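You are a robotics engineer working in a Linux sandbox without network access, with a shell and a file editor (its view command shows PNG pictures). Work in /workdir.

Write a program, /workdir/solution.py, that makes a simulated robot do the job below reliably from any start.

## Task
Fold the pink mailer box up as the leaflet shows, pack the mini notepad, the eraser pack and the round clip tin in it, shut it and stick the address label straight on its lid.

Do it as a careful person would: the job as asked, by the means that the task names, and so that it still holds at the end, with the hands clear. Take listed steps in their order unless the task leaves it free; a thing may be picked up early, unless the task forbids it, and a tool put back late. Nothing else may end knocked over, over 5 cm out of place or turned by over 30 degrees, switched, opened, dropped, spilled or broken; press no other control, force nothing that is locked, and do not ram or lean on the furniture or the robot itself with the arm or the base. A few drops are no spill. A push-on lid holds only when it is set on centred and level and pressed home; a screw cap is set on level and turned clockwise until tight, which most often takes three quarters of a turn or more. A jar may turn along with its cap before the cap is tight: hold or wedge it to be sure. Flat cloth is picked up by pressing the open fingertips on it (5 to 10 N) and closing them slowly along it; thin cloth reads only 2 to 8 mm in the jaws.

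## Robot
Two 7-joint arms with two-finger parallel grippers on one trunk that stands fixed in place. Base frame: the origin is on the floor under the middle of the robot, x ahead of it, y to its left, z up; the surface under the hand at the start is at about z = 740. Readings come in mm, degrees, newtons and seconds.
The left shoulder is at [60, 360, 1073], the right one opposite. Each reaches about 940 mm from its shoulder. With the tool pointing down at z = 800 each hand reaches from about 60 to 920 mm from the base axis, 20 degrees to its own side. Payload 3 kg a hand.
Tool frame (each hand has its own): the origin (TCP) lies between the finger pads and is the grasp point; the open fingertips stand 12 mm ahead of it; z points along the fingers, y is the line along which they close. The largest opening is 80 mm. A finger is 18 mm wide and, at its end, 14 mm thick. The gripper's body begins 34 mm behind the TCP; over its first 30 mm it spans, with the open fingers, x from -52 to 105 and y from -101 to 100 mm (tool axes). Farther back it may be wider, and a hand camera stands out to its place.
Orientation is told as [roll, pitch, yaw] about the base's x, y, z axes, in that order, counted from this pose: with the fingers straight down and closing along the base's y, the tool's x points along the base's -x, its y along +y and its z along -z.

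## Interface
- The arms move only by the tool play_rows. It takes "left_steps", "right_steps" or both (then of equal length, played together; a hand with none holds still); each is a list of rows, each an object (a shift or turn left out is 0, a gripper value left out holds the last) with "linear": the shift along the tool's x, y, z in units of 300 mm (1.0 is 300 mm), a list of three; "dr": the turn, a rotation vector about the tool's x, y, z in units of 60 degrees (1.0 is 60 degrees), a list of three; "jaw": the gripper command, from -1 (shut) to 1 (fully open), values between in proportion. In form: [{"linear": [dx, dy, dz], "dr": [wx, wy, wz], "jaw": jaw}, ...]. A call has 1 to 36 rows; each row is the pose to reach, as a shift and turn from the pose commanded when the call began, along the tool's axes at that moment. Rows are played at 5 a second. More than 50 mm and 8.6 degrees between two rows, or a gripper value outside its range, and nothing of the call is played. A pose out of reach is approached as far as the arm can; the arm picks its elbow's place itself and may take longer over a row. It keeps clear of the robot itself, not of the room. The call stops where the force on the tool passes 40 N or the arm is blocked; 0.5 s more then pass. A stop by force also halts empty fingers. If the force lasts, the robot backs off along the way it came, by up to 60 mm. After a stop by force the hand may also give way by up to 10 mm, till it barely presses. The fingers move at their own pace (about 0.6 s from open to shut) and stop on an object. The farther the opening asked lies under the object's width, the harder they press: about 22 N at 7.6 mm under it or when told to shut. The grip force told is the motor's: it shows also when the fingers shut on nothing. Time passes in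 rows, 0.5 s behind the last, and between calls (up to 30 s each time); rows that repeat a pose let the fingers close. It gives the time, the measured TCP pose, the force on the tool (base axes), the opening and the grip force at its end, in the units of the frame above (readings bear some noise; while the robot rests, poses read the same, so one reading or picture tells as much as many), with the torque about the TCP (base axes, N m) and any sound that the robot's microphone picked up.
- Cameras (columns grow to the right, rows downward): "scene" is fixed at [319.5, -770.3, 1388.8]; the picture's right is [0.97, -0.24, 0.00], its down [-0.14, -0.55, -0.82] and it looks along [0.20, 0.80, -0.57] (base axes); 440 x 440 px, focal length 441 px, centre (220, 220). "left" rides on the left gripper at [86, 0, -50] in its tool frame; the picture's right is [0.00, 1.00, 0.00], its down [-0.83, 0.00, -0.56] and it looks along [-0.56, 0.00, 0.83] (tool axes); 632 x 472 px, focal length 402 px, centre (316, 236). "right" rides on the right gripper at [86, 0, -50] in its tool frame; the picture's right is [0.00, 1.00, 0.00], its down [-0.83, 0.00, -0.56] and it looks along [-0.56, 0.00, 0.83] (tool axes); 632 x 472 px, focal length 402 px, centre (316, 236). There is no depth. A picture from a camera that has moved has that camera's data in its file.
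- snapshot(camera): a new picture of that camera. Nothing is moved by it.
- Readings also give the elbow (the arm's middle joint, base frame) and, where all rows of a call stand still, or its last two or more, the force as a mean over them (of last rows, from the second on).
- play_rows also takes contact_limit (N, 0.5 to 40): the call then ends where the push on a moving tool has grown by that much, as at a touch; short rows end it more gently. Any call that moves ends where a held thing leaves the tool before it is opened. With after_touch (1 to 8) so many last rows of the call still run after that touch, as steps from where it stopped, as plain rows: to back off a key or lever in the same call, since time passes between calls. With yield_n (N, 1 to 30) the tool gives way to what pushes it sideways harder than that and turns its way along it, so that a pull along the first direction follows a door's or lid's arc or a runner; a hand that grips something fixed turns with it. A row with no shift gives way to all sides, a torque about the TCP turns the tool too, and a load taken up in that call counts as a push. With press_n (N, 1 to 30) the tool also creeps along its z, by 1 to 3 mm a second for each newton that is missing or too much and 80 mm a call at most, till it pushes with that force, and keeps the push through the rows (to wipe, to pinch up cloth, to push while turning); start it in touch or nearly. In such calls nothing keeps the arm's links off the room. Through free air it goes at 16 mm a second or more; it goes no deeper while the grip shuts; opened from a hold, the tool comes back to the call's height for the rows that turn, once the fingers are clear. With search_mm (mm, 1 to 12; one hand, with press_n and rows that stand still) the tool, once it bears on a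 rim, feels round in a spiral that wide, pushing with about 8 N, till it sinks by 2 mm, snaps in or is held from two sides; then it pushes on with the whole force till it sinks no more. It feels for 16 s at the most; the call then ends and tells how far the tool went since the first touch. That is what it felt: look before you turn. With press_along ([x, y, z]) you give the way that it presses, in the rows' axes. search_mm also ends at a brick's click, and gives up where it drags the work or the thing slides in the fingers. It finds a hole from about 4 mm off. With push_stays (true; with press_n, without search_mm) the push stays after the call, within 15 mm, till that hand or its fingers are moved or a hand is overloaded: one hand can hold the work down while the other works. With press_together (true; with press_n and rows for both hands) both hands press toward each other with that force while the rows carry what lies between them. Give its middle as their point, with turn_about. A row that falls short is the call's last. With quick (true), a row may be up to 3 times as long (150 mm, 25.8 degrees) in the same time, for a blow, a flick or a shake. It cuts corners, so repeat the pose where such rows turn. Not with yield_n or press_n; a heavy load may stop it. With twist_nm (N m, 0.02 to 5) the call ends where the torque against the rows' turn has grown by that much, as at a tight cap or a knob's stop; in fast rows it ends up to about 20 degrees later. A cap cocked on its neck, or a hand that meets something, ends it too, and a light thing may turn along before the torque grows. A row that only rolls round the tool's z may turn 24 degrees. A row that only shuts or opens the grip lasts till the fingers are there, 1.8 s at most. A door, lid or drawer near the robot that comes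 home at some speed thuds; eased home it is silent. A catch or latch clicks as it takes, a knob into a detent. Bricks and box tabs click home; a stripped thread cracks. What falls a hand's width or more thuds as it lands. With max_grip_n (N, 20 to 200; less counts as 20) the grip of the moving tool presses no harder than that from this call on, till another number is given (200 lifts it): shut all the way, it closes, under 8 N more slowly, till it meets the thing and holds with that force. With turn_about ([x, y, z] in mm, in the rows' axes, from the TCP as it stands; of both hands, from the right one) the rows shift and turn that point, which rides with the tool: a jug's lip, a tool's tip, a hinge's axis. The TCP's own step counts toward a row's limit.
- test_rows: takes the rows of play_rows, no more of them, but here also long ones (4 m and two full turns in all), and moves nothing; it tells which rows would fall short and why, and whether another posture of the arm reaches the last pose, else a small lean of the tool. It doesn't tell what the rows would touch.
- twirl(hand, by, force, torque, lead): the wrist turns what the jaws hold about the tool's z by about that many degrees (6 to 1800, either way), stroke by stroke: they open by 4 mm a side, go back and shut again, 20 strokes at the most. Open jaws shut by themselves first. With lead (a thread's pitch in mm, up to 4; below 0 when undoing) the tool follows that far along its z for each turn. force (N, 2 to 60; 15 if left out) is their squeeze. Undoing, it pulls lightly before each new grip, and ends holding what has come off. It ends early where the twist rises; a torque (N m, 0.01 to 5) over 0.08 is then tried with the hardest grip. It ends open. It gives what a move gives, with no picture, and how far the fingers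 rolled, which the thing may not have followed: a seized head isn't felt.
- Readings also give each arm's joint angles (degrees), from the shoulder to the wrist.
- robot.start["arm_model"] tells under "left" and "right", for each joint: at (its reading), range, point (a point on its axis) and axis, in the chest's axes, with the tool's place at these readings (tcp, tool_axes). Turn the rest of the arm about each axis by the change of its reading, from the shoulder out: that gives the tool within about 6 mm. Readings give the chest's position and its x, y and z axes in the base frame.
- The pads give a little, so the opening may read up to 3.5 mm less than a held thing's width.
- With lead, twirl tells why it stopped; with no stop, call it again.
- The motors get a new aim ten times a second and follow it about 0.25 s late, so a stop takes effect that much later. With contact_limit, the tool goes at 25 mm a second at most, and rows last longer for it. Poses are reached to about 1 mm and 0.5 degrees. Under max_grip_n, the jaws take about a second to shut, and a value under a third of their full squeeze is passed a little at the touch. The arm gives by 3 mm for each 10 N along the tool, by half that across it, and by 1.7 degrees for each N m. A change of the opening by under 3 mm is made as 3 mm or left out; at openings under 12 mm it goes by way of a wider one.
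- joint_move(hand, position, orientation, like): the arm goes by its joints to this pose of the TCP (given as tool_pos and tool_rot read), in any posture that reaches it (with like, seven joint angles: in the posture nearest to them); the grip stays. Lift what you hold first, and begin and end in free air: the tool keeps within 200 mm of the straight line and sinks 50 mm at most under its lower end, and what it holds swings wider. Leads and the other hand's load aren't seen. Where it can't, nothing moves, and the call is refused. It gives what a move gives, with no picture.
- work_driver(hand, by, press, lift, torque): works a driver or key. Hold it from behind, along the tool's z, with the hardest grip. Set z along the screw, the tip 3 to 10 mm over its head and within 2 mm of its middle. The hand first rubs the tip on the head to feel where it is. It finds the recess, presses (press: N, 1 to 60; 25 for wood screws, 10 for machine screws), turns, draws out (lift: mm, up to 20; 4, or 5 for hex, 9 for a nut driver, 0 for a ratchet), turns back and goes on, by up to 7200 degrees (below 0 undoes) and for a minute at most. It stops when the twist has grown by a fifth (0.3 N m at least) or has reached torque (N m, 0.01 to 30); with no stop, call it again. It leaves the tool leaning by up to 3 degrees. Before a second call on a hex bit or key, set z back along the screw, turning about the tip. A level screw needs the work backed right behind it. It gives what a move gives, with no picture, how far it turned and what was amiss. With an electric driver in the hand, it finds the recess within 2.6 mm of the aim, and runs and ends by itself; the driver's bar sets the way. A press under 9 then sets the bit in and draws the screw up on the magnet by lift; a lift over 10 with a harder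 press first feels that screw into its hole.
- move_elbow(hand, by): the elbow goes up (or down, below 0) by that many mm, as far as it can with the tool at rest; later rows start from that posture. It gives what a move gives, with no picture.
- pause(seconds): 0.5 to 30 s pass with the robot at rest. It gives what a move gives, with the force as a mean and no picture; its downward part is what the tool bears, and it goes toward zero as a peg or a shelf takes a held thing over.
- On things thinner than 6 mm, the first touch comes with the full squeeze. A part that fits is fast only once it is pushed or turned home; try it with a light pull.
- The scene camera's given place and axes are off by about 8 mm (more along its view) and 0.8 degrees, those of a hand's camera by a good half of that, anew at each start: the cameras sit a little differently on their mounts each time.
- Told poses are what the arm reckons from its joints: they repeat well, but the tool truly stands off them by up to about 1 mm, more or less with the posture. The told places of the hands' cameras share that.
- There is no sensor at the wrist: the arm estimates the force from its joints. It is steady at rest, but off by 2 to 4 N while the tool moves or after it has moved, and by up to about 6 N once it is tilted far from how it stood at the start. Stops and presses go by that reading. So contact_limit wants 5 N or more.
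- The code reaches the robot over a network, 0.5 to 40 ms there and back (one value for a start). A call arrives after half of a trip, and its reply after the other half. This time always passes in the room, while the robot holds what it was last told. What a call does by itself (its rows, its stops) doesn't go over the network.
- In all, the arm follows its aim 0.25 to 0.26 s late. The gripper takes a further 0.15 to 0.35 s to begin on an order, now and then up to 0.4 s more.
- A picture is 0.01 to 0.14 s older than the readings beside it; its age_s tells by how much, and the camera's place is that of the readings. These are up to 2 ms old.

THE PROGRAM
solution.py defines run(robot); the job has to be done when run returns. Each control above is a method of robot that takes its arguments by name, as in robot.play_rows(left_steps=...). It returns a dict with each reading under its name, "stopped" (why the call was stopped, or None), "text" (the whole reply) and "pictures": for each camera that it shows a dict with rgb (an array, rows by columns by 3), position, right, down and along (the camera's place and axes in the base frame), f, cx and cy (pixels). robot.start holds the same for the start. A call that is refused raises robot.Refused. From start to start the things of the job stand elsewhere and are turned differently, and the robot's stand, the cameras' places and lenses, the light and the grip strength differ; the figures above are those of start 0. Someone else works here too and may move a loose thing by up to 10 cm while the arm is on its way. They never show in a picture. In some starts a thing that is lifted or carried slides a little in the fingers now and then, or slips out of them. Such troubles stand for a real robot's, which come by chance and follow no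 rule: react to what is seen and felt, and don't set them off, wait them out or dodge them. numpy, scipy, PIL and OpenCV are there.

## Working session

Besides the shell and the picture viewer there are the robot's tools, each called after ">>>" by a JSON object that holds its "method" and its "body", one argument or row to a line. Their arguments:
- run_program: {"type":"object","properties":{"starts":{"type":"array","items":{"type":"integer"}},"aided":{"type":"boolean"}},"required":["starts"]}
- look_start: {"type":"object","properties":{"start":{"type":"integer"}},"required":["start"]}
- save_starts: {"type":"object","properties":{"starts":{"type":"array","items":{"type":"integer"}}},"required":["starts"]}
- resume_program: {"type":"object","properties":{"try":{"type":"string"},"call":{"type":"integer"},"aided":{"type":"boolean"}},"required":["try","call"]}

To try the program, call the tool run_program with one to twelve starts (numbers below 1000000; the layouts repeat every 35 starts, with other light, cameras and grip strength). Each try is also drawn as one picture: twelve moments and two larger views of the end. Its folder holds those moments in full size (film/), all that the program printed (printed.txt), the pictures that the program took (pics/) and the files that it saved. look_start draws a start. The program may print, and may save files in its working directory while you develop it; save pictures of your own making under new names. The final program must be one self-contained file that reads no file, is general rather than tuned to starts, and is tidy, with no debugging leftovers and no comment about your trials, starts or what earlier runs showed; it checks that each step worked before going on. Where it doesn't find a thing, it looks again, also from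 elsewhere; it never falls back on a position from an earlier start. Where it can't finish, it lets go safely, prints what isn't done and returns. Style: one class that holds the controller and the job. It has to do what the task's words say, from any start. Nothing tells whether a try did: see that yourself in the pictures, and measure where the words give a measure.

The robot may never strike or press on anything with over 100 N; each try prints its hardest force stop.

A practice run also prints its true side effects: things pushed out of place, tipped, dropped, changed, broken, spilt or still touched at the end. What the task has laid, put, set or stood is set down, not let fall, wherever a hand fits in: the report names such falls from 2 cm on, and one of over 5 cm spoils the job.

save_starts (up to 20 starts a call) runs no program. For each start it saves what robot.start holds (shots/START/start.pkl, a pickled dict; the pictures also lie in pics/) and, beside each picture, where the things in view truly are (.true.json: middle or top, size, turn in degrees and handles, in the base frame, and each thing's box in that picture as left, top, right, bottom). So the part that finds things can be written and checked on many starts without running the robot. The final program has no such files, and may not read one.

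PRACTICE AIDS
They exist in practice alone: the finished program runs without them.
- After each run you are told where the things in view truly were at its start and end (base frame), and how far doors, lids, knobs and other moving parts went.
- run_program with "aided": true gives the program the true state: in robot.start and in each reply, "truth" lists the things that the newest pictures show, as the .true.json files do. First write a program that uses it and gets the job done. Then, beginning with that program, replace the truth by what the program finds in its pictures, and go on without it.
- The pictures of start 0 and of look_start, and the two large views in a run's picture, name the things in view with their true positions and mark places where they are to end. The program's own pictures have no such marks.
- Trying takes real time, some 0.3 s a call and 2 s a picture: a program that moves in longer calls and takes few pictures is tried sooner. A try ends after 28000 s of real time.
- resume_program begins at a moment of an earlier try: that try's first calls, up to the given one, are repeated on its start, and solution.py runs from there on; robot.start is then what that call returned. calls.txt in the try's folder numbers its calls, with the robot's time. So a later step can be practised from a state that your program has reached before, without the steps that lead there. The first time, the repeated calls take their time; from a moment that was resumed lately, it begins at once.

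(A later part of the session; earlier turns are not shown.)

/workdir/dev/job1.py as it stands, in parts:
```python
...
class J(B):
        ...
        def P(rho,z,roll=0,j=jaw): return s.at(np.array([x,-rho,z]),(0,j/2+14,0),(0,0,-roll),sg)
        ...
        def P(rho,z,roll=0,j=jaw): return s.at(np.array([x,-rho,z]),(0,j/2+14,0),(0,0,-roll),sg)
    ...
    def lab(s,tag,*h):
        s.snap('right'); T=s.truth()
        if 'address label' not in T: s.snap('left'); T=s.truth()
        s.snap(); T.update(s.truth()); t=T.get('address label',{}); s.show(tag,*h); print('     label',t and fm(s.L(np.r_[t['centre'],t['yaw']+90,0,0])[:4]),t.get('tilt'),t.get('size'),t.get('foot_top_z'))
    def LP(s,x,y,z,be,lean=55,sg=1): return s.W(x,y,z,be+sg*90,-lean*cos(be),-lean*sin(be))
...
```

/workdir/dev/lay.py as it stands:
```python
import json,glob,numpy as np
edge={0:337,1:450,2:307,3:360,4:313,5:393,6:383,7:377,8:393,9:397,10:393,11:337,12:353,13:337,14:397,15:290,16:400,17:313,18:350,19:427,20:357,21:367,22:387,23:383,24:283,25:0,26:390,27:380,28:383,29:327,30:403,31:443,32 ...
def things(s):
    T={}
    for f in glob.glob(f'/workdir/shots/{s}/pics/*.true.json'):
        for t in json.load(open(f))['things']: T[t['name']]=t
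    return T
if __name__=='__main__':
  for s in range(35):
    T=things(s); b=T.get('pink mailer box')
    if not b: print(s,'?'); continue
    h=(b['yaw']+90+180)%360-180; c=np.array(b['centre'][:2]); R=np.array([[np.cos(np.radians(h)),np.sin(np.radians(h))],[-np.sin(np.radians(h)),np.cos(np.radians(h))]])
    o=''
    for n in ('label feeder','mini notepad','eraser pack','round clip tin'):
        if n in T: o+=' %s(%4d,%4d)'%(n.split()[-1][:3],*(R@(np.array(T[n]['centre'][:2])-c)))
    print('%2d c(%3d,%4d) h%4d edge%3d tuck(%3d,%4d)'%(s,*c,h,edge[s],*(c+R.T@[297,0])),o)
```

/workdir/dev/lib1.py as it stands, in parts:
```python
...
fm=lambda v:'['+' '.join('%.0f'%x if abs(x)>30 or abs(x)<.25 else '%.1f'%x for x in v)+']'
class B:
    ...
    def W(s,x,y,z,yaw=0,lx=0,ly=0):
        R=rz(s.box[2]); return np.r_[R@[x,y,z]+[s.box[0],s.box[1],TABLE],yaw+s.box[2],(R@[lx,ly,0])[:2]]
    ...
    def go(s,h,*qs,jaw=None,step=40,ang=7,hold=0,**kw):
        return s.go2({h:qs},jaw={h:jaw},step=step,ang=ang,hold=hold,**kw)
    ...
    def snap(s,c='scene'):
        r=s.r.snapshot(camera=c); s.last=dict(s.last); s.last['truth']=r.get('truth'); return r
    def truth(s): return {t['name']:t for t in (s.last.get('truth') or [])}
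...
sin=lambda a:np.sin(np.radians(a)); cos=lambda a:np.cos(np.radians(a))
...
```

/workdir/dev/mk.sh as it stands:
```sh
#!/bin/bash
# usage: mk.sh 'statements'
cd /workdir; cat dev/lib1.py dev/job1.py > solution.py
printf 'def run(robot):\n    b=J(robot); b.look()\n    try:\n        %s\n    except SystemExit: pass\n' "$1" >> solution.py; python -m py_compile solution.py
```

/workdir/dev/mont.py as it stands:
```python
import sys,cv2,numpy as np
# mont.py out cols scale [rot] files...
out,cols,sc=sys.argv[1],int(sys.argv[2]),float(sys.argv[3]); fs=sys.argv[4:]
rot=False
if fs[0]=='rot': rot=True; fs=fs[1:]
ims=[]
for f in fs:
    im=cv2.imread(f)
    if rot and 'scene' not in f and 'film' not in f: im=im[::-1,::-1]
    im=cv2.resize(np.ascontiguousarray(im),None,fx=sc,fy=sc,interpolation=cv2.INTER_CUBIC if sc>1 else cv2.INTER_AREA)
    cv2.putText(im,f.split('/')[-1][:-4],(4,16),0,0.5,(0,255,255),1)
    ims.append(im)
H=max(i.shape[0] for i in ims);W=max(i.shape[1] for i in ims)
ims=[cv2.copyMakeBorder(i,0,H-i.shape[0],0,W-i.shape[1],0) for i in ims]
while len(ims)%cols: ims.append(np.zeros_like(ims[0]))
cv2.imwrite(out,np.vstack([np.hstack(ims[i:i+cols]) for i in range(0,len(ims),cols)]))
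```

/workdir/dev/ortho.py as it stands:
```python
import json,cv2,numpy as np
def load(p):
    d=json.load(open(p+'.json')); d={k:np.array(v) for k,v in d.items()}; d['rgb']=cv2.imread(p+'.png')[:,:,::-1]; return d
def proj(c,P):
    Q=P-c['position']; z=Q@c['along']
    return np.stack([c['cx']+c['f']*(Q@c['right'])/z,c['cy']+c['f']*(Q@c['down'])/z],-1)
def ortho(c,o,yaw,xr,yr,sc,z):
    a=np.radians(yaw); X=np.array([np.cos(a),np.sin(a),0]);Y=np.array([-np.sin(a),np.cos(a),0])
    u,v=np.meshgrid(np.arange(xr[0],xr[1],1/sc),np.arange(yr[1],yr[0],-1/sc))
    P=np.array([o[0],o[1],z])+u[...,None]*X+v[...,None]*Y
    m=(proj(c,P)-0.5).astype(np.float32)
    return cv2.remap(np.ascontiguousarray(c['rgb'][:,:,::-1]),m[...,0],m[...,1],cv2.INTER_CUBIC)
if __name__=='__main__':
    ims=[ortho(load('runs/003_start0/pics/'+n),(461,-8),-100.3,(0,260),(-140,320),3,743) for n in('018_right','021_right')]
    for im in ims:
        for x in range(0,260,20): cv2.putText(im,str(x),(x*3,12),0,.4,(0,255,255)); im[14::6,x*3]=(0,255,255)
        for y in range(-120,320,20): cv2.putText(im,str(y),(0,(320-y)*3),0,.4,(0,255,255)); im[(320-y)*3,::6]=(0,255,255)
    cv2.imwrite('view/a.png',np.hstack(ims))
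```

View /workdir/start0/pics/000_scene.png

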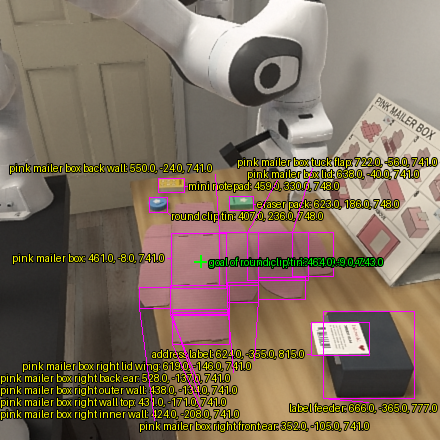

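```bash
cd /workdir; cat >> dev/job1.py <<'E'
    def lay(s,y=-20):
        h='right'; P=lambda x,z: s.LP(x,y,z,0,55,1)
        s.go('left',s.W(40,260,220,-90,0,30))
        s.go(h,P(-13,175)); s.go(h,P(-13,125),step=15,hold=2); s.lab('above',h)
        s.go(h,P(-13,114),step=3,hold=1); s.lab('114',h)
        s.go(h,P(-19,104),P(-24,94),step=3,hold=1); s.lab('94',h)
        s.go(h,P(-26.5,85),step=3,hold=1); s.lab('85',h)
        s.go(h,P(-26.5,85),jaw=6,hold=5); s.lab('open',h)
        s.go(h,P(-36,87),P(-50,90),step=3); s.lab('back',h)
        s.go(h,P(-80,120),step=8); s.lab('away',h)
E
dev/mk.sh "b.lay()"
```

```text
(no output)
```

>>> {"method": "resume_program", "body": {
  "try": "072_start0",
  "call": 494,
  "aided": true
}}

```text
start 0: the program ran to its end; ended at 774 s after 24 calls; force stops 0; side effects: none; picture: runs/073_start0/film.png
truly, at the start (base frame, mm): pink mailer box middle [461.0, -8.0, 741.0], turned -100.0 degrees; mini notepad middle [459.0, 330.0, 748.0], turned -101.0 degrees; pink mailer box inside top [464.0, -9.0, 743.0], turned -100.0 degrees; eraser pack middle [623.0, 186.0, 748.0], turned -102.0 degrees; round clip tin middle [407.0, 236.0, 748.0], turned 23.0 degrees; address label middle [624.0, -355.0, 815.0], turned -104.0 degrees; pink mailer box right lid wing middle [619.0, -146.0, 741.0], turned to 0.0 degrees (shut 90.0, open 0.0); pink mailer box right back ear middle [528.0, -137.0, 741.0], turned to 0.0 degrees (shut 90.0, open 0.0); pink mailer box lid middle [638.0, -40.0, 741.0], turned to -0.0 degrees (shut 90.0, open 0.0); pink mailer box right outer wall middle [438.0, -134.0, 741.0], turned to -0.0 degrees (shut 90.0, open 0.0); pink mailer box back wall middle [550.0, -24.0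, 741.0], turned to -0.0 degrees (shut 90.0, open 0.0); pink mailer box right wall top middle [431.0, -171.0, 741.0], turned to 0.0 degrees (shut 90.0, open 0.0); label feeder middle [666.0, -365.0, 777.0], turned -104.0 degrees; pink mailer box right inner wall middle [424.0, -208.0, 741.0], turned to 0.0 degrees (shut 90.0, open 0.0); pink mailer box tuck flap middle [722.0, -56.0, 741.0], turned to -0.0 degrees (shut 90.0, open 0.0); pink mailer box right front ear middle [352.0, -105.0, 741.0], turned to -0.0 degrees (shut 90.0, open 0.0)
truly, at the end (base frame, mm): pink mailer box middle [443.0, -12.0, 741.0], turned -97.0 degrees; address label middle [442.0, -32.0, 812.0], turned -97.0 degrees; pink mailer box tuck flap middle [390.0, -6.0, 777.0], turned to 89.5 degrees (shut 90.0, open 0.0); pink mailer box front wall middle [387.0, -6.0, 776.0], turned to 89.2 degrees (shut 90.0, open 0.0); pink mailer box lid middle [444.0, -12.0, 809.0], turned to 90.2 degrees (shut 90.0, open 0.0); pink mailer box right wall top middle [433.0, -102.0, 811.0], turned to 87.7 degrees (shut 90.0, open 0.0); pink mailer box right front ear middle [401.0, -98.0, 775.0], turned to 89.5 degrees (shut 90.0, open 0.0); pink mailer box right lid wing middle [435.0, -88.0, 784.0], turned to 103.1 degrees (shut 90.0, open 0.0); pink mailer box right inner wall middle [433.0, -98.0, 777.0], turned to 91.7 degrees (shut 90.0, open 0.0); pink mailer box right outer wall middle [433.0, -105.0, 776.0], turned to 89.6 degrees (shut 90.0, open 0.0); pink mailer box left wall top middle [454.0, 77.0, 811.0], turned to 77.3 degrees (shut 90.0, open 0.0); pink mailer box left front ear middle [422.0, 81.0, 775.0], turned to 89.5 degrees (shut 90.0, open 0.0); pink mailer box left lid wing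 middle [453.0, 65.0, 784.0], turned to 98.8 degrees (shut 90.0, open 0.0); pink mailer box left inner wall middle [453.0, 74.0, 778.0], turned to 102.0 degrees (shut 90.0, open 0.0); pink mailer box back wall middle [499.0, -19.0, 776.0], turned to 91.1 degrees (shut 90.0, open 0.0); pink mailer box left outer wall middle [454.0, 81.0, 776.0], turned to 89.7 degrees (shut 90.0, open 0.0)
truly, parts that move: pink mailer box right lid wing turns from 90 (shut) to 0 (open) degrees: 0 at the start, 0 to 103.1 on the way, 103.1 at the end; pink mailer box right back ear turns from 90 (shut) to 0 (open) degrees: 0 at the start, 0 to 0 on the way, 0 at the end; pink mailer box lid turns from 90 (shut) to 0 (open) degrees: -0 at the start, -0 to 90.2 on the way, 90.2 at the end; pink mailer box right outer wall turns from 90 (shut) to 0 (open) degrees: -0 at the start, -0 to 90.3 on the way, 89.6 at the end; pink mailer box back wall turns from 90 (shut) to 0 (open) degrees: -0 at the start, -0 to 91.1 on the way, 91.1 at the end; pink mailer box right wall top turns from 90 (shut) to 0 (open) degrees: 0 at the start, 0 to 88.8 on the way, 87.7 at the end; pink mailer box right inner wall turns from 90 (shut) to 0 (open) degrees: 0 at the start, 0 to 91.7 on the way, 91.7 at the end; pink mailer box tuck flap turns from 90 (shut) to 0 (open) degrees: -0 at the start, -0 to 91 on the way, 89.5 at the end
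762.3 above r [-13.4 -20.0 124 90 -55 0] F[1.7 1.6 -0.7] w0 g22 j-12,25,64,145,-110,64,54 e604 bw=91 fw=89 lfe=90 liw=102 llw=99 low=90 lwt=77 ld=89 riw=92 rlw=103 row=90 rwt=88 tf=91 box[450 -13.0 741],-6,0
     label [9.1 -19.2 105 0] 40 [64.0, 80.0, 0.0] [820.0, 870.0]
763.9 114 r [-12.9 -20.0 113 90 -55 0] F[1.6 2.5 -0.9] w0 g22 j-10,27,62,145,-112,66,55 e596 bw=91 fw=89 lfe=90 liw=102 llw=99 low=90 lwt=77 ld=89 riw=92 rlw=103 row=90 rwt=88 tf=91 box[450 -13.0 741],-6,0
     label [11.0 -18.9 96 0] 37 [64.0, 80.0, 0.0] [812.0, 860.0]
766.3 94 r [-24.1 -20.3 94 90 -55 0] F[2.3 1.3 -0] w0 g22 j-7,31,60,145,-114,70,57 e582 bw=91 fw=89 lfe=90 liw=102 llw=99 low=90 lwt=77 ld=89 rfe=90 riw=92 rlw=103 row=90 rwt=88 tf=91 box[450 -13.0 741],-6,0
     label [4.1 -19.7 86 0] 18 [64.0, 80.0, 0.0] [812.0, 840.0]
767.9 85 r [-26.5 -20.0 85 90 -55 0] F[2.2 1.6 -0.5] w0 g22 j-6,33,59,144,-115,71,58 e575 bw=91 fw=89 lfe=90 liw=102 llw=99 low=90 lwt=77 ld=89 rfe=90 riw=92 rlw=103 row=90 rwt=88 tf=91 box[449 -12.0 741],-6,0
     label [3.0 -18.8 82 0] 3 [64.0, 80.0, 0.0] [812.0, 831.0]
770.1 open r [-26.3 -19.9 85 90 -55 -0] F[1.5 2.7 0] w6 g0 j-6,33,59,144,-115,71,58 e575 bw=91 fw=89 lfe=90 liw=102 llw=99 low=90 lwt=77 ld=90 rfe=90 riw=92 rlw=103 row=90 rwt=88 tf=90 box[448 -12.0 741],-6,0
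     label [1.0 -19.0 80 0] 1 [64.0, 80.0, 0.0] [812.0, 828.0]
772.5 back r [-50 -19.8 90 90 -55 -0] F[2.0 2.9 0] w7 g0 j-5,31,61,146,-112,72,60 e582 bw=91 fw=89 lfe=90 liw=102 llw=99 low=90 lwt=77 ld=90 rfe=90 riw=92 rlw=103 row=90 rwt=88 tf=90 box[443 -12.0 741],-7,0
     label [-6.0 -19.7 72 -1.0] 3 [64.0, 80.0, 0.0] [810.0, 813.0]
774.4 away r [-80 -20.3 119 90 -55 -0] F[3.1 1.2 -1.2] w7 g0 j-9,25,70,150,-105,70,59 e607 bw=91 fw=89 lfe=90 liw=102 llw=99 low=90 lwt=77 ld=90 rfe=90 riw=92 rlw=103 row=90 rwt=88 tf=90 box[443 -12.0 741],-7,0
     label [-6.0 -19.7 72 -1.0] 3 [64.0, 80.0, 0.0] [810.0, 813.0]
```

```bash
cd /workdir; d=runs/073_start0/pics; ls $d | grep png | tr '\n' ' '; python dev/mont.py view/a.png 3 0.7 $(ls $d/*_right.png | tail -6)
```

```text
570_scene.png 571_scene.png 575_right.png 576_scene.png 578_right.png 579_scene.png 581_right.png 582_scene.png 584_right.png 585_scene.png 587_right.png 588_scene.png 590_right.png 591_scene.png 593_right.png 594_scene.png 
```

View /workdir/view/a.png

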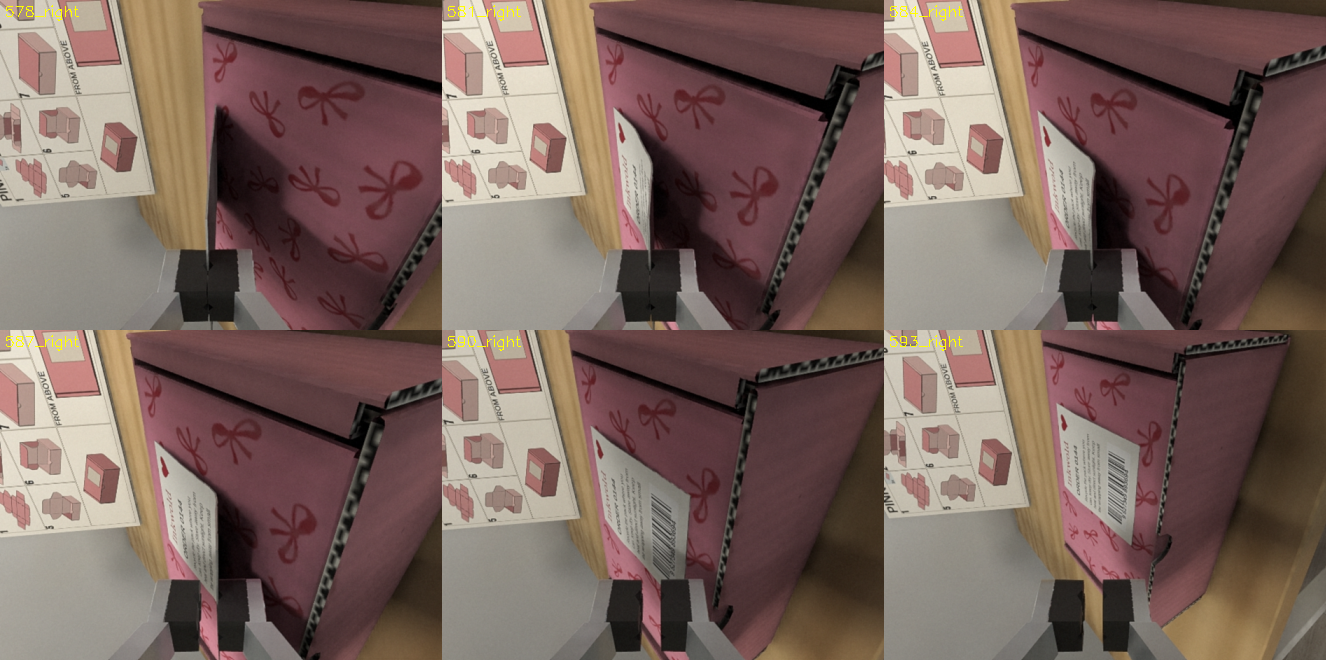

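```bash
cd /workdir
python dev/lay.py; cat dev/maps.py | head -30
```

```text
 0 c(461,  -8) h -10 edge337 tuck(753, -59)  fee( 263,-315) not( -60, 332) pac( 125, 219) tin( -95, 230)
 1 c(607, -60) h -27 edge450 tuck(871,-194)  fee( 237,-248) not( -19, 300) pac( 100, 346) tin(-134, 274)
 2 c(468,  29) h   7 edge307 tuck(762,  65)  not( 206, 243) pac(  97, 194) tin( 123, 304)
 3 c(527,-134) h -16 edge360 tuck(812,-215)  not(-167, 322) pac(  25, 343) tin(-176, 210)
 4 c(485,-124) h   7 edge313 tuck(779, -87)  fee( -80,-313) not(  50, 323) pac( 146, 192) tin( 164, 275)
 5 c(676, -78) h 157 edge393 tuck(402,  38)  not( 264,-193) pac( 138,-231) tin( 232,-309)
 6 c(519,-132) h -13 edge383 tuck(808,-198)  fee( 192,-318) not(-116, 296) pac( 129, 194) tin(  63, 330)
 7 c(524,  -4) h  -3 edge377 tuck(820, -19)  not(  40, 311) pac( 140, 283) tin( 296, 244)
 8 c(549,  32) h  -5 edge393 tuck(844,   6)  fee(  18,-366) not(-118, 216) pac( -11, 306) tin(  85, 263)
 9 c(622, -51) h  63 edge397 tuck(756, 213)  not( 125, 247) pac( 383, -27) tin( 253, 240)
10 c(529, -13) h  34 edge393 tuck(775, 153)  fee( -82,-359) not( 163, 192) pac( 330, 108) tin( 242, 163)
11 c(472, -76) h -23 edge337 tuck(745,-192)  fee( 275,-238) not(-124, 200) pac( 131, 342) tin( -60, 282)
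12 c(517,  -5) h  -6 edge353 tuck(812, -36)  fee(  13,-381) not( 168, 238) pac( 167, 343) tin( -56, 319)
13 c(487, -73) h -19 edge337 tuck(767,-169)  fee( 133,-394) not( 136, 224) pac( 114, 356) tin(-152, 249)
14 c(633, -19) h 130 edge397 tuck(442, 208)  fee(-155, 241) not( 315,-216) pac( 171,-325) tin( 258,-329)
15 c(444, -76) h  11 edge290 tuck(735, -19)  fee( 135,-278) not(  34, 360) pac( 138, 292) tin( 208, 254)
16 c(574, -11) h  -7 edge400 tuck(868, -47)  not(-121, 205) pac( 124, 224) tin( -26, 280)
17 c(435,-124) h  12 edge313 tuck(725, -62)  fee( 115,-301) not( -15, 305) pac( 347, 159) tin( 174, 240)
18 c(592,  18) h  90 edge350 tuck(592, 315)  fee(-344,  -8) not( 290, 142) pac( 308, -89) tin( 196, 208)
19 c(578, -87) h -14 edge427 tuck(866,-158)  not( -58, 298) pac( 117, 356) tin( 125, 220)
20 c(506,-133) h  24 edge357 tuck(777, -12)  fee(-143,-215) not(  29, 352) pac( 283, 296) tin( 171, 223)
21 c(501, -19) h -10 edge367 tuck(793, -70)  fee(  88,-346) not( -32, 304) pac( 149, 243) tin(  84, 321)
22 c(576,  83) h   0 edge387 tuck(873,  83)  fee( -76,-414) not(-100, 301) pac(  22, 300) tin( 108, 192)
23 c(529,  17) h  -6 edge383 tuck(824, -14)  fee(  38,-325) not( 253, 348) pac( 124, 201) tin( -37, 288)
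24 c(543, -48) h 130 edge283 tuck(352, 179)  fee(-165, 296) not( 378, -69) pac( 180,-274) tin( 301,-164)
25 c(585, -23) h  28 edge  0 tuck(847, 116)  not(-141, 217) pac( 141, 214) tin(  70, 321)
26 c(542, -19) h  -3 edge390 tuck(838, -34)  not( -98, 264) pac(  -7, 339) tin( 167, 357)
27 c(551, -53) h  -1 edge380 tuck(847, -58)  fee( -34,-342) not( -45, 328) pac(  95, 318) tin(-126, 314)
28 c(523,  52) h  12 edge383 tuck(813, 113)  fee( -58,-386) not(  16, 305) pac( 207, 259) tin( 326, 214)
29 c(553,-179) h  55 edge327 tuck(723,  64)  fee(-227,-130) not( 304, 280) pac( 256, 175) tin( 102, 228)
30 c(548, -22) h   7 edge403 tuck(842,  14)  fee( 133,-227) not(  41, 307) pac( 198, 241) tin( 149, 355)
31 c(558,-160) h  -8 edge443 tuck(852,-201)  not( -95, 227) pac( -19, 332) tin( 112, 318)
32 c(571, -13) h -15 edge470 tuck(857, -89)  not( 218, 320) pac(  60, 367) tin(-103, 310)
33 c(563,  59) h -18 edge437 tuck(845, -32)  fee( 195,-398) not(-108, 238) pac( 145, 308) tin( 143, 199)
34 c(492, -92) h  -9 edge337 tuck(785,-138)  not(-119, 256) pac(  93, 300) tin( -90, 366)
import pickle,json,cv2,numpy as np,sys
sys.path.insert(0,'dev')
from ortho import proj
sc=0.3
X,Y=np.meshgrid(np.arange(1150,100,-1/sc),np.arange(600,-750,-1/sc),indexing='ij')
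P=np.stack([X,Y,np.full_like(X,741)],-1)
ims=[]
for s in range(35):
    d=pickle.load(open(f'shots/{s}/start.pkl','rb'))
    im=np.zeros(X.shape+(3,),np.uint8)
    for c in ('scene',):
        p=d['pictures'][c]; m=(proj(p,P)-.5).astype(np.float32)
        o=cv2.remap(np.ascontiguousarray(p['rgb'][:,:,::-1]),m[...,0],m[...,1],cv2.INTER_LINEAR)
        im=np.where((o.sum(2)>0)[...,None],o,im)
    im=np.ascontiguousarray(im)
    px=lambda x,y:(int((600-y)*sc),int((1150-x)*sc))
    for y in(360,-360): cv2.circle(im,px(60,y),int(830*sc),(255,255,0),1)
    cv2.drawMarker(im,px(500,0),(0,255,0),0,10)
    cv2.putText(im,str(s),(3,20),0,.7,(0,255,255),2); ims.append(im)
ims.append(np.zeros_like(im))
for g in range(2):
    I=ims[g*18:g*18+18]+[np.zeros_like(im)]*2
    cv2.imwrite(f'view/m{g}.png',np.vstack([np.hstack(I[i*5:i*5+5]) for i in range(4)]))
```

View /workdir/view/m0.png

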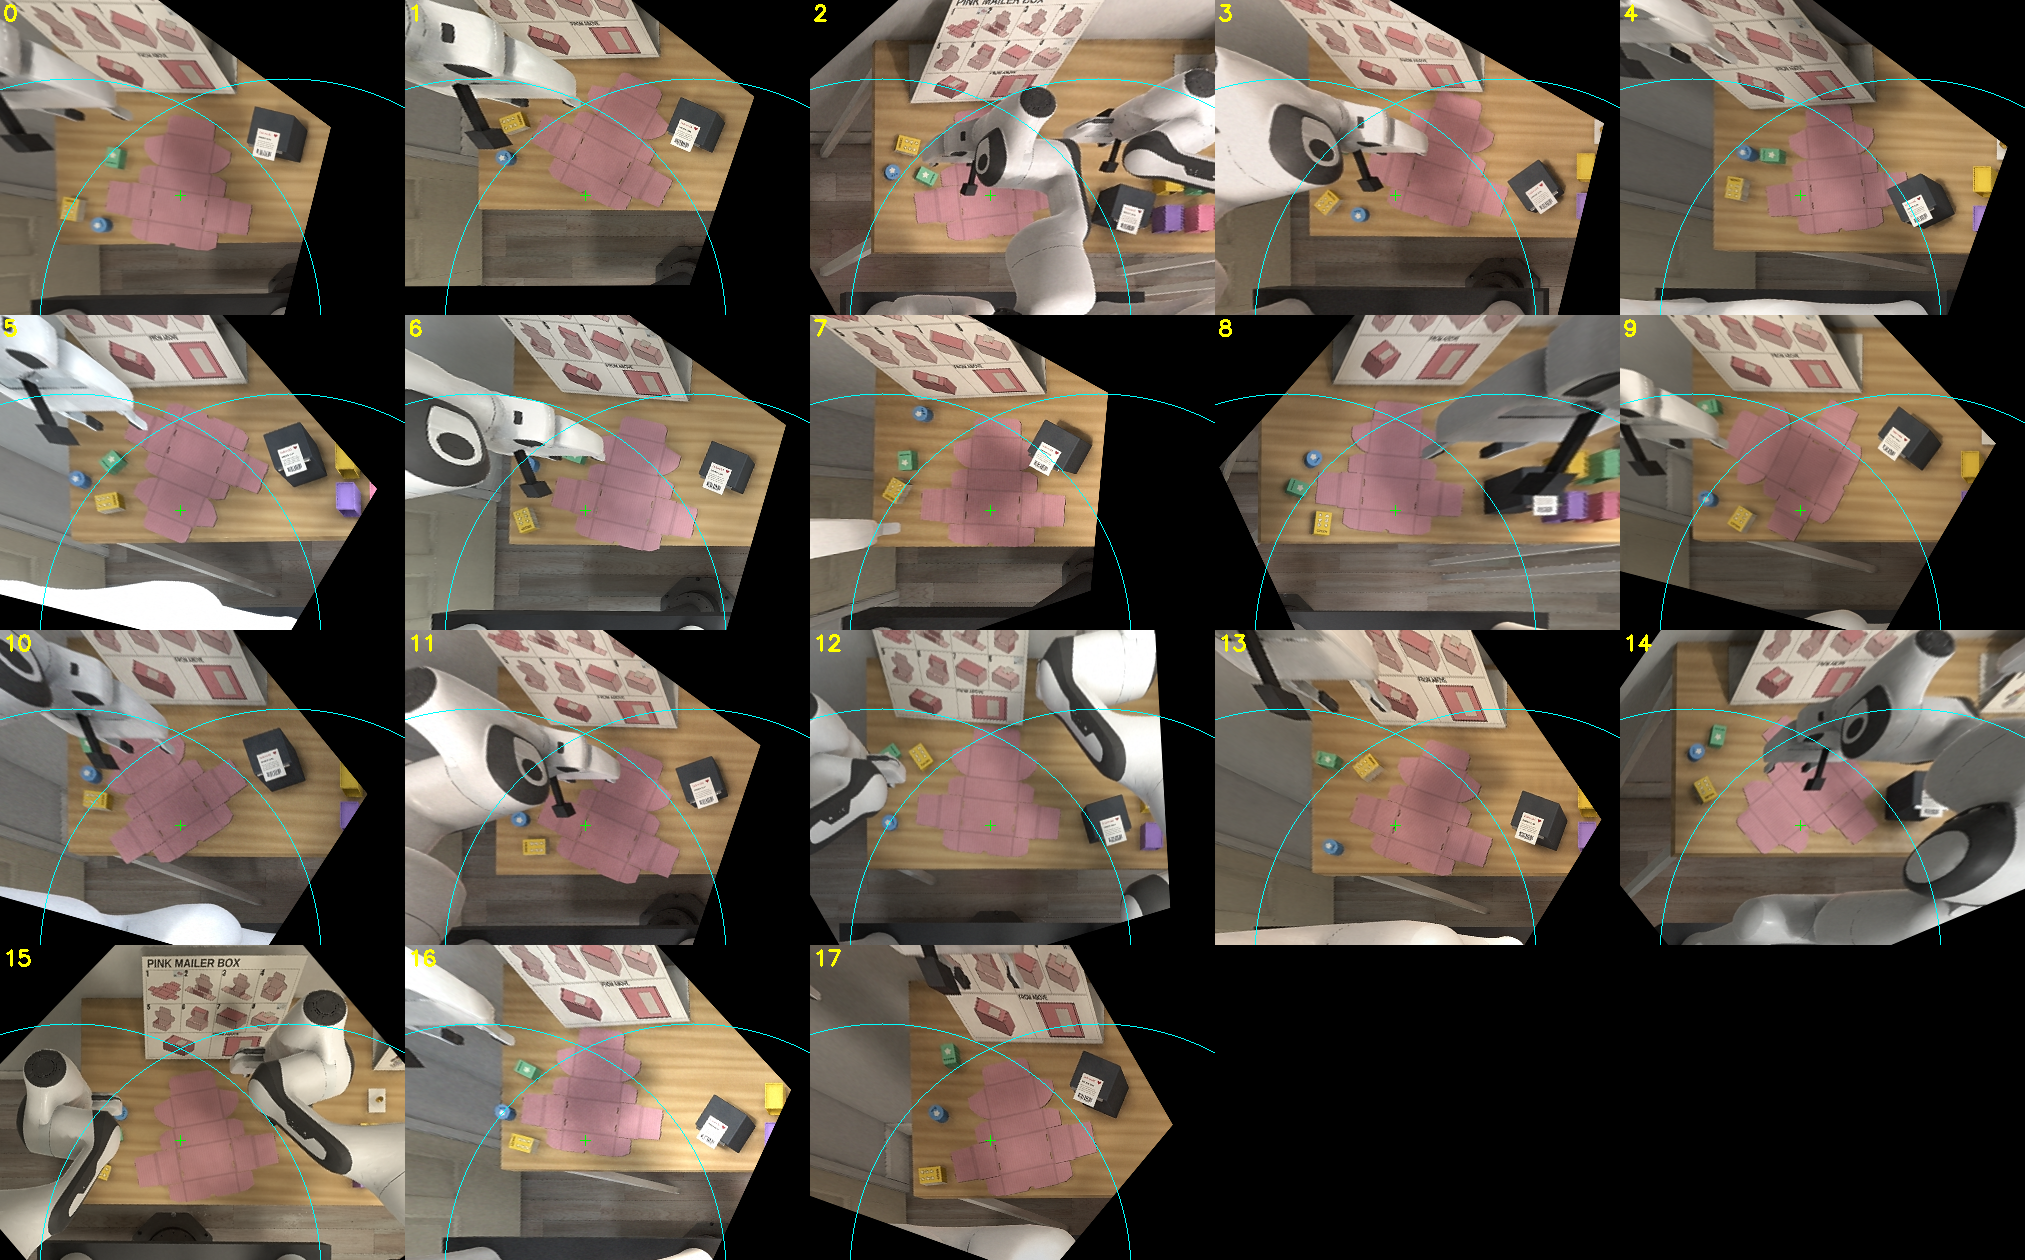

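View /workdir/view/m1.png

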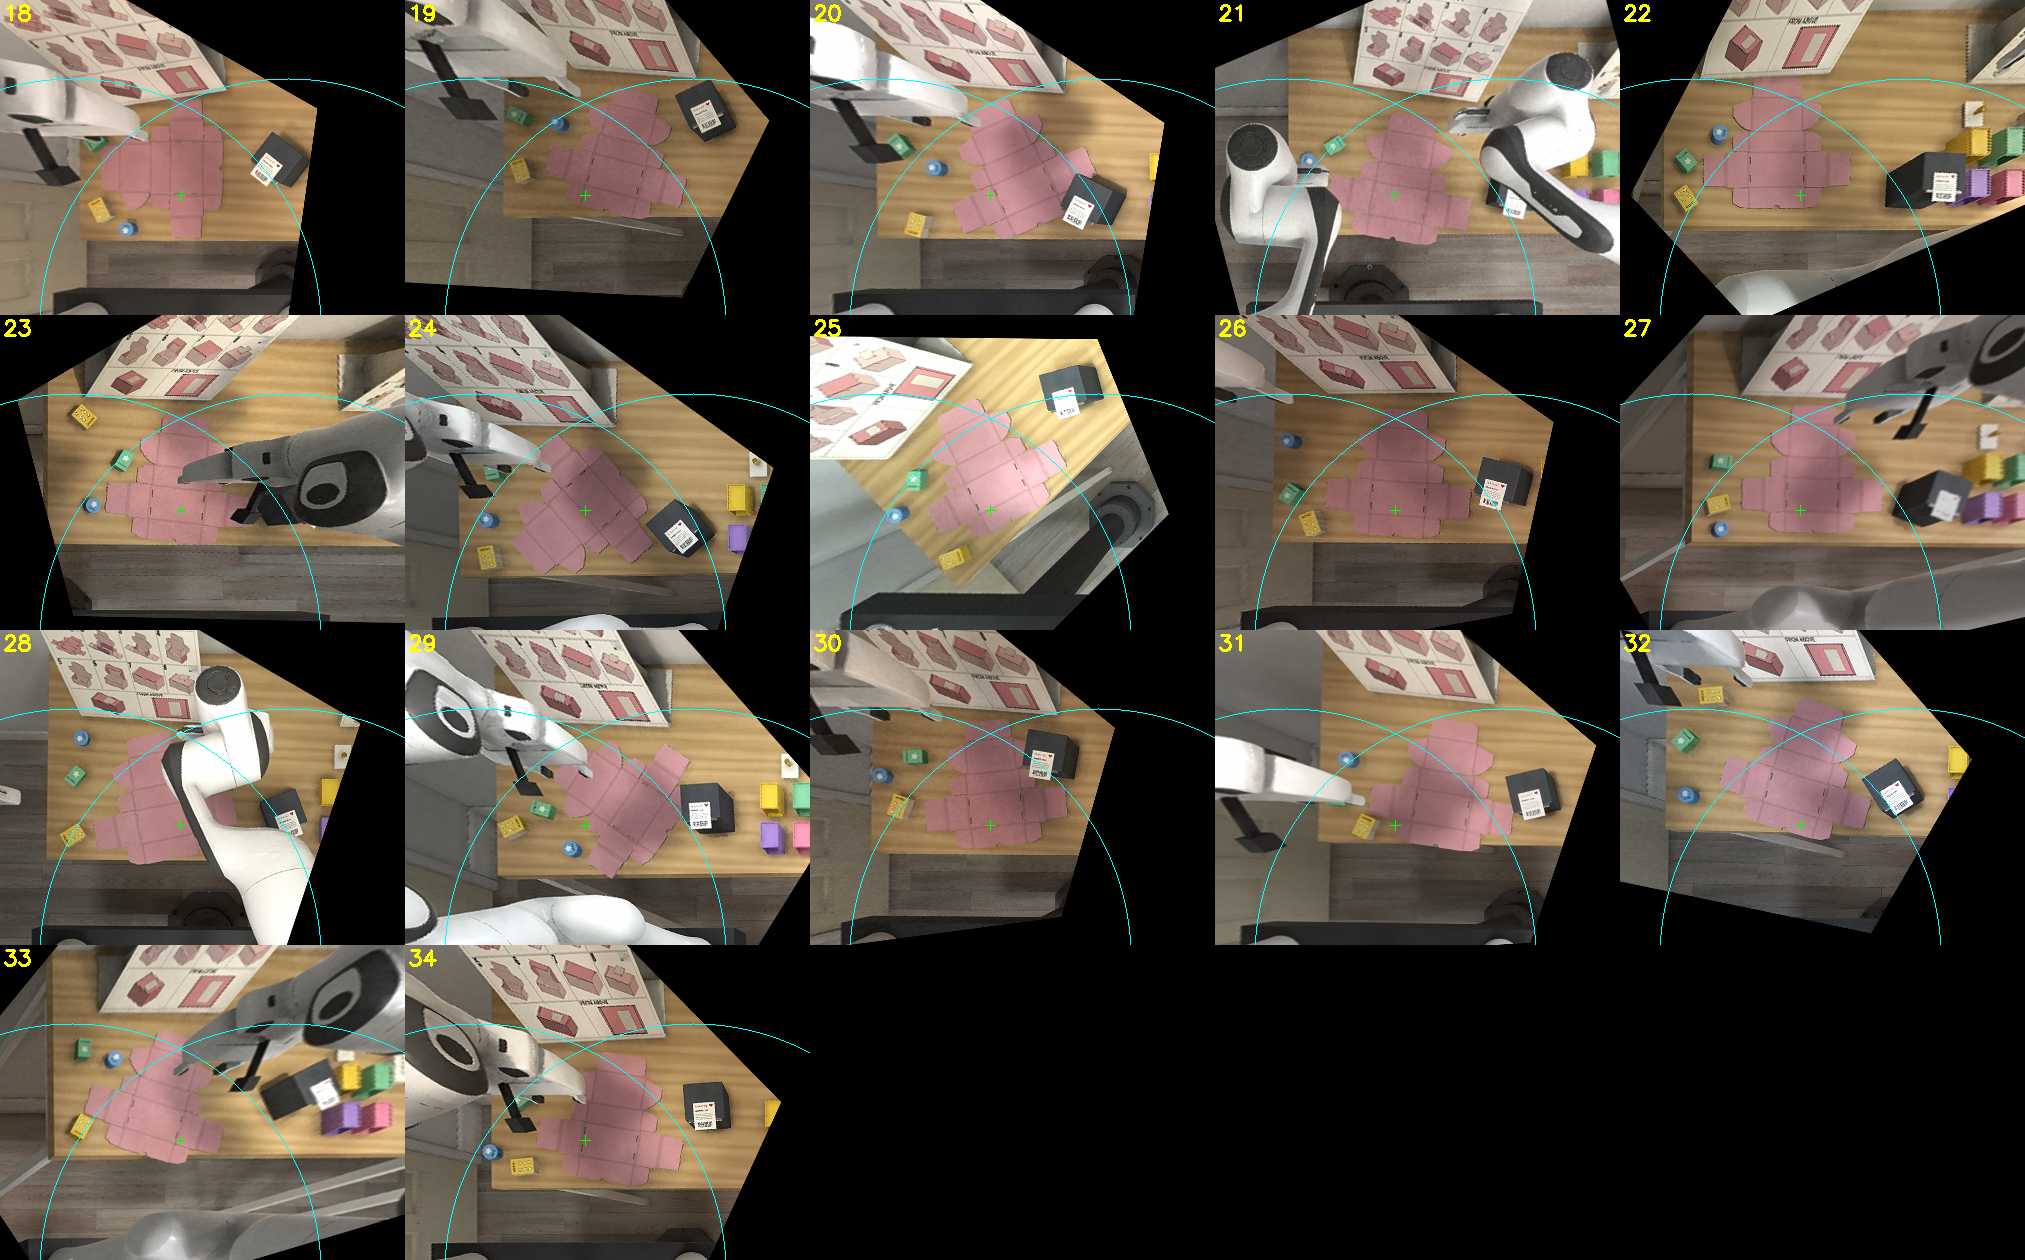

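```bash
cd /workdir; grep -il -E "drag|slide|pull" runs/0[0-3]*/solution.py runs/0[0-3]*/printed.txt | tr '\n' ' '; echo; for f in $(grep -il -E "drag|pull" runs/0[0-3]*/printed.txt | head -3); do echo == $f; grep -i -E "drag|pull" $f | cut -c1-220 | head -12; done
```

```text
runs/013_start0/solution.py runs/014_start0/solution.py runs/015_start0/solution.py runs/024_start0/solution.py runs/025_start0/solution.py runs/026_start0/solution.py runs/027_start0/solution.py runs/013_start0/printed.txt runs/014_start0/printed.txt runs/015_start0/printed.txt runs/024_start0/printed.txt runs/025_start0/printed.txt runs/026_start0/printed.txt runs/027_start0/printed.txt 
== runs/013_start0/printed.txt
9.2 drag l [  35.2   -0.7    3.1 -140.    -0.1   -0.1] F[2.1 1.8 4.2] T[-11   3  -4] w79.8 g0.1 box[441.0, -10.0, 741.0],-99.0,0
== runs/014_start0/printed.txt
6.8 drag r [4.4 1.0 3.2 89 -0 -0] F[6.2 1.6 13.9] w79 g0 box[442 -7.0 741],-7,0
== runs/015_start0/printed.txt
6.4 drag z0 step2 r [79 0.6 3.3 -0 0 0] F[-6.0 1.5 8.7] w80 g0 box[473 -9.0 742],-11,0
9.0 drag z0 step2 r [100 -0 3.3 -0 0 0] F[-6.5 1.5 11.2] w80 g0 box[487 -11.0 742],-10,0
12.4 drag z-4 step2 r [85 -0.6 3.2 -0 -0.4 0] F[3.7 -0 15.3] w80 g0 box[474 -9.0 742],-10,0
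15.2 drag z-4 step2 r [65 0.3 3.1 -0 -0.4 0] F[4.4 0 16.9] w80 g0 box[456 -5.0 742],-11,0
17.3 drag z-4 step10 r [72 -0 3.3 -0 0 0] F[-2.4 0.8 3.2] w80 g0 box[461 -5.0 742],-11,0
18.1 drag z-4 step10 r [75 0.9 3.3 -0 0 0] F[-1.8 0 2.3] w80 g0 box[462 -5.0 741],-11,0
20.9 drag z-7 step4 r [86 2.2 3.3 -0 -0.7 -0] F[6.5 1.0 18.9] w80 g0 box[470 -5.0 742],-11,0
22.6 drag z-7 step4 r [71 1.8 3.3 -0 -0.5 0] F[0.4 0.8 -0.8] w80 g0 box[455 -2.0 741],-11,0
25.0 drag z-7 step4 r [66 1.8 3.3 -0 -0 0] F[-1.3 2.4 0.7] w80 g0 box[452 -2.0 742],-11,0
26.0 drag z-7 step4 r [71 2.4 3.4 -0 -0 0] F[-0.7 -0.4 1.7] w80 g0 box[454 -2.0 742],-11,0
```

```bash
cd /workdir; cat >> dev/job1.py <<'E'
    def dragtest(s):
        h='right'; b0=s.box.copy()
        s.go('left',[560,400,1050,0,0,0])
        c=s.W(40,0,0)[:2]
        def P(dx,dy,z,a,lean=0): return np.r_[c[0]+dx,c[1]+dy,740+z,a,-lean*cos(a),-lean*sin(a)]
        def st():
            s.snap(h); t=s.truth().get('pink mailer box') or (s.snap(),s.truth()['pink mailer box'])[1]; a=t['yaw']+90
            return np.r_[np.array(t['centre'][:2])+40*np.array([cos(a),sin(a)]),a]
        s.go(h,P(0,0,100,0),P(0,0,15,0),jaw=80)
        for z,lean,step in((2,0,6),(-1,0,6),(2,0,25),(2,20,6),(4,-15,6),(2,35,6)):
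            zz=z+9*abs(sin(lean))
            s.go(h,P(0,0,15,0,lean),P(0,0,zz+4,0,lean)); s.go(h,P(0,0,zz,0,lean),hold=2); f=s.last['right_wrist_force'][2]; o=[]
            for q in((-25,0,zz,0),(0,0,zz,0),(0,0,zz,-10),(0,0,zz,0)):
                a=st(); s.go(h,P(*q,lean),step=step,ang=min(7,step/2)); o.append(fm((st()-a+180)%360-180))
            print(z,lean,step,'F%.0f'%f,*o); s.go(h,P(0,0,15,0,lean))
E
dev/mk.sh "b.dragtest()"
```

```text
(no output)
```

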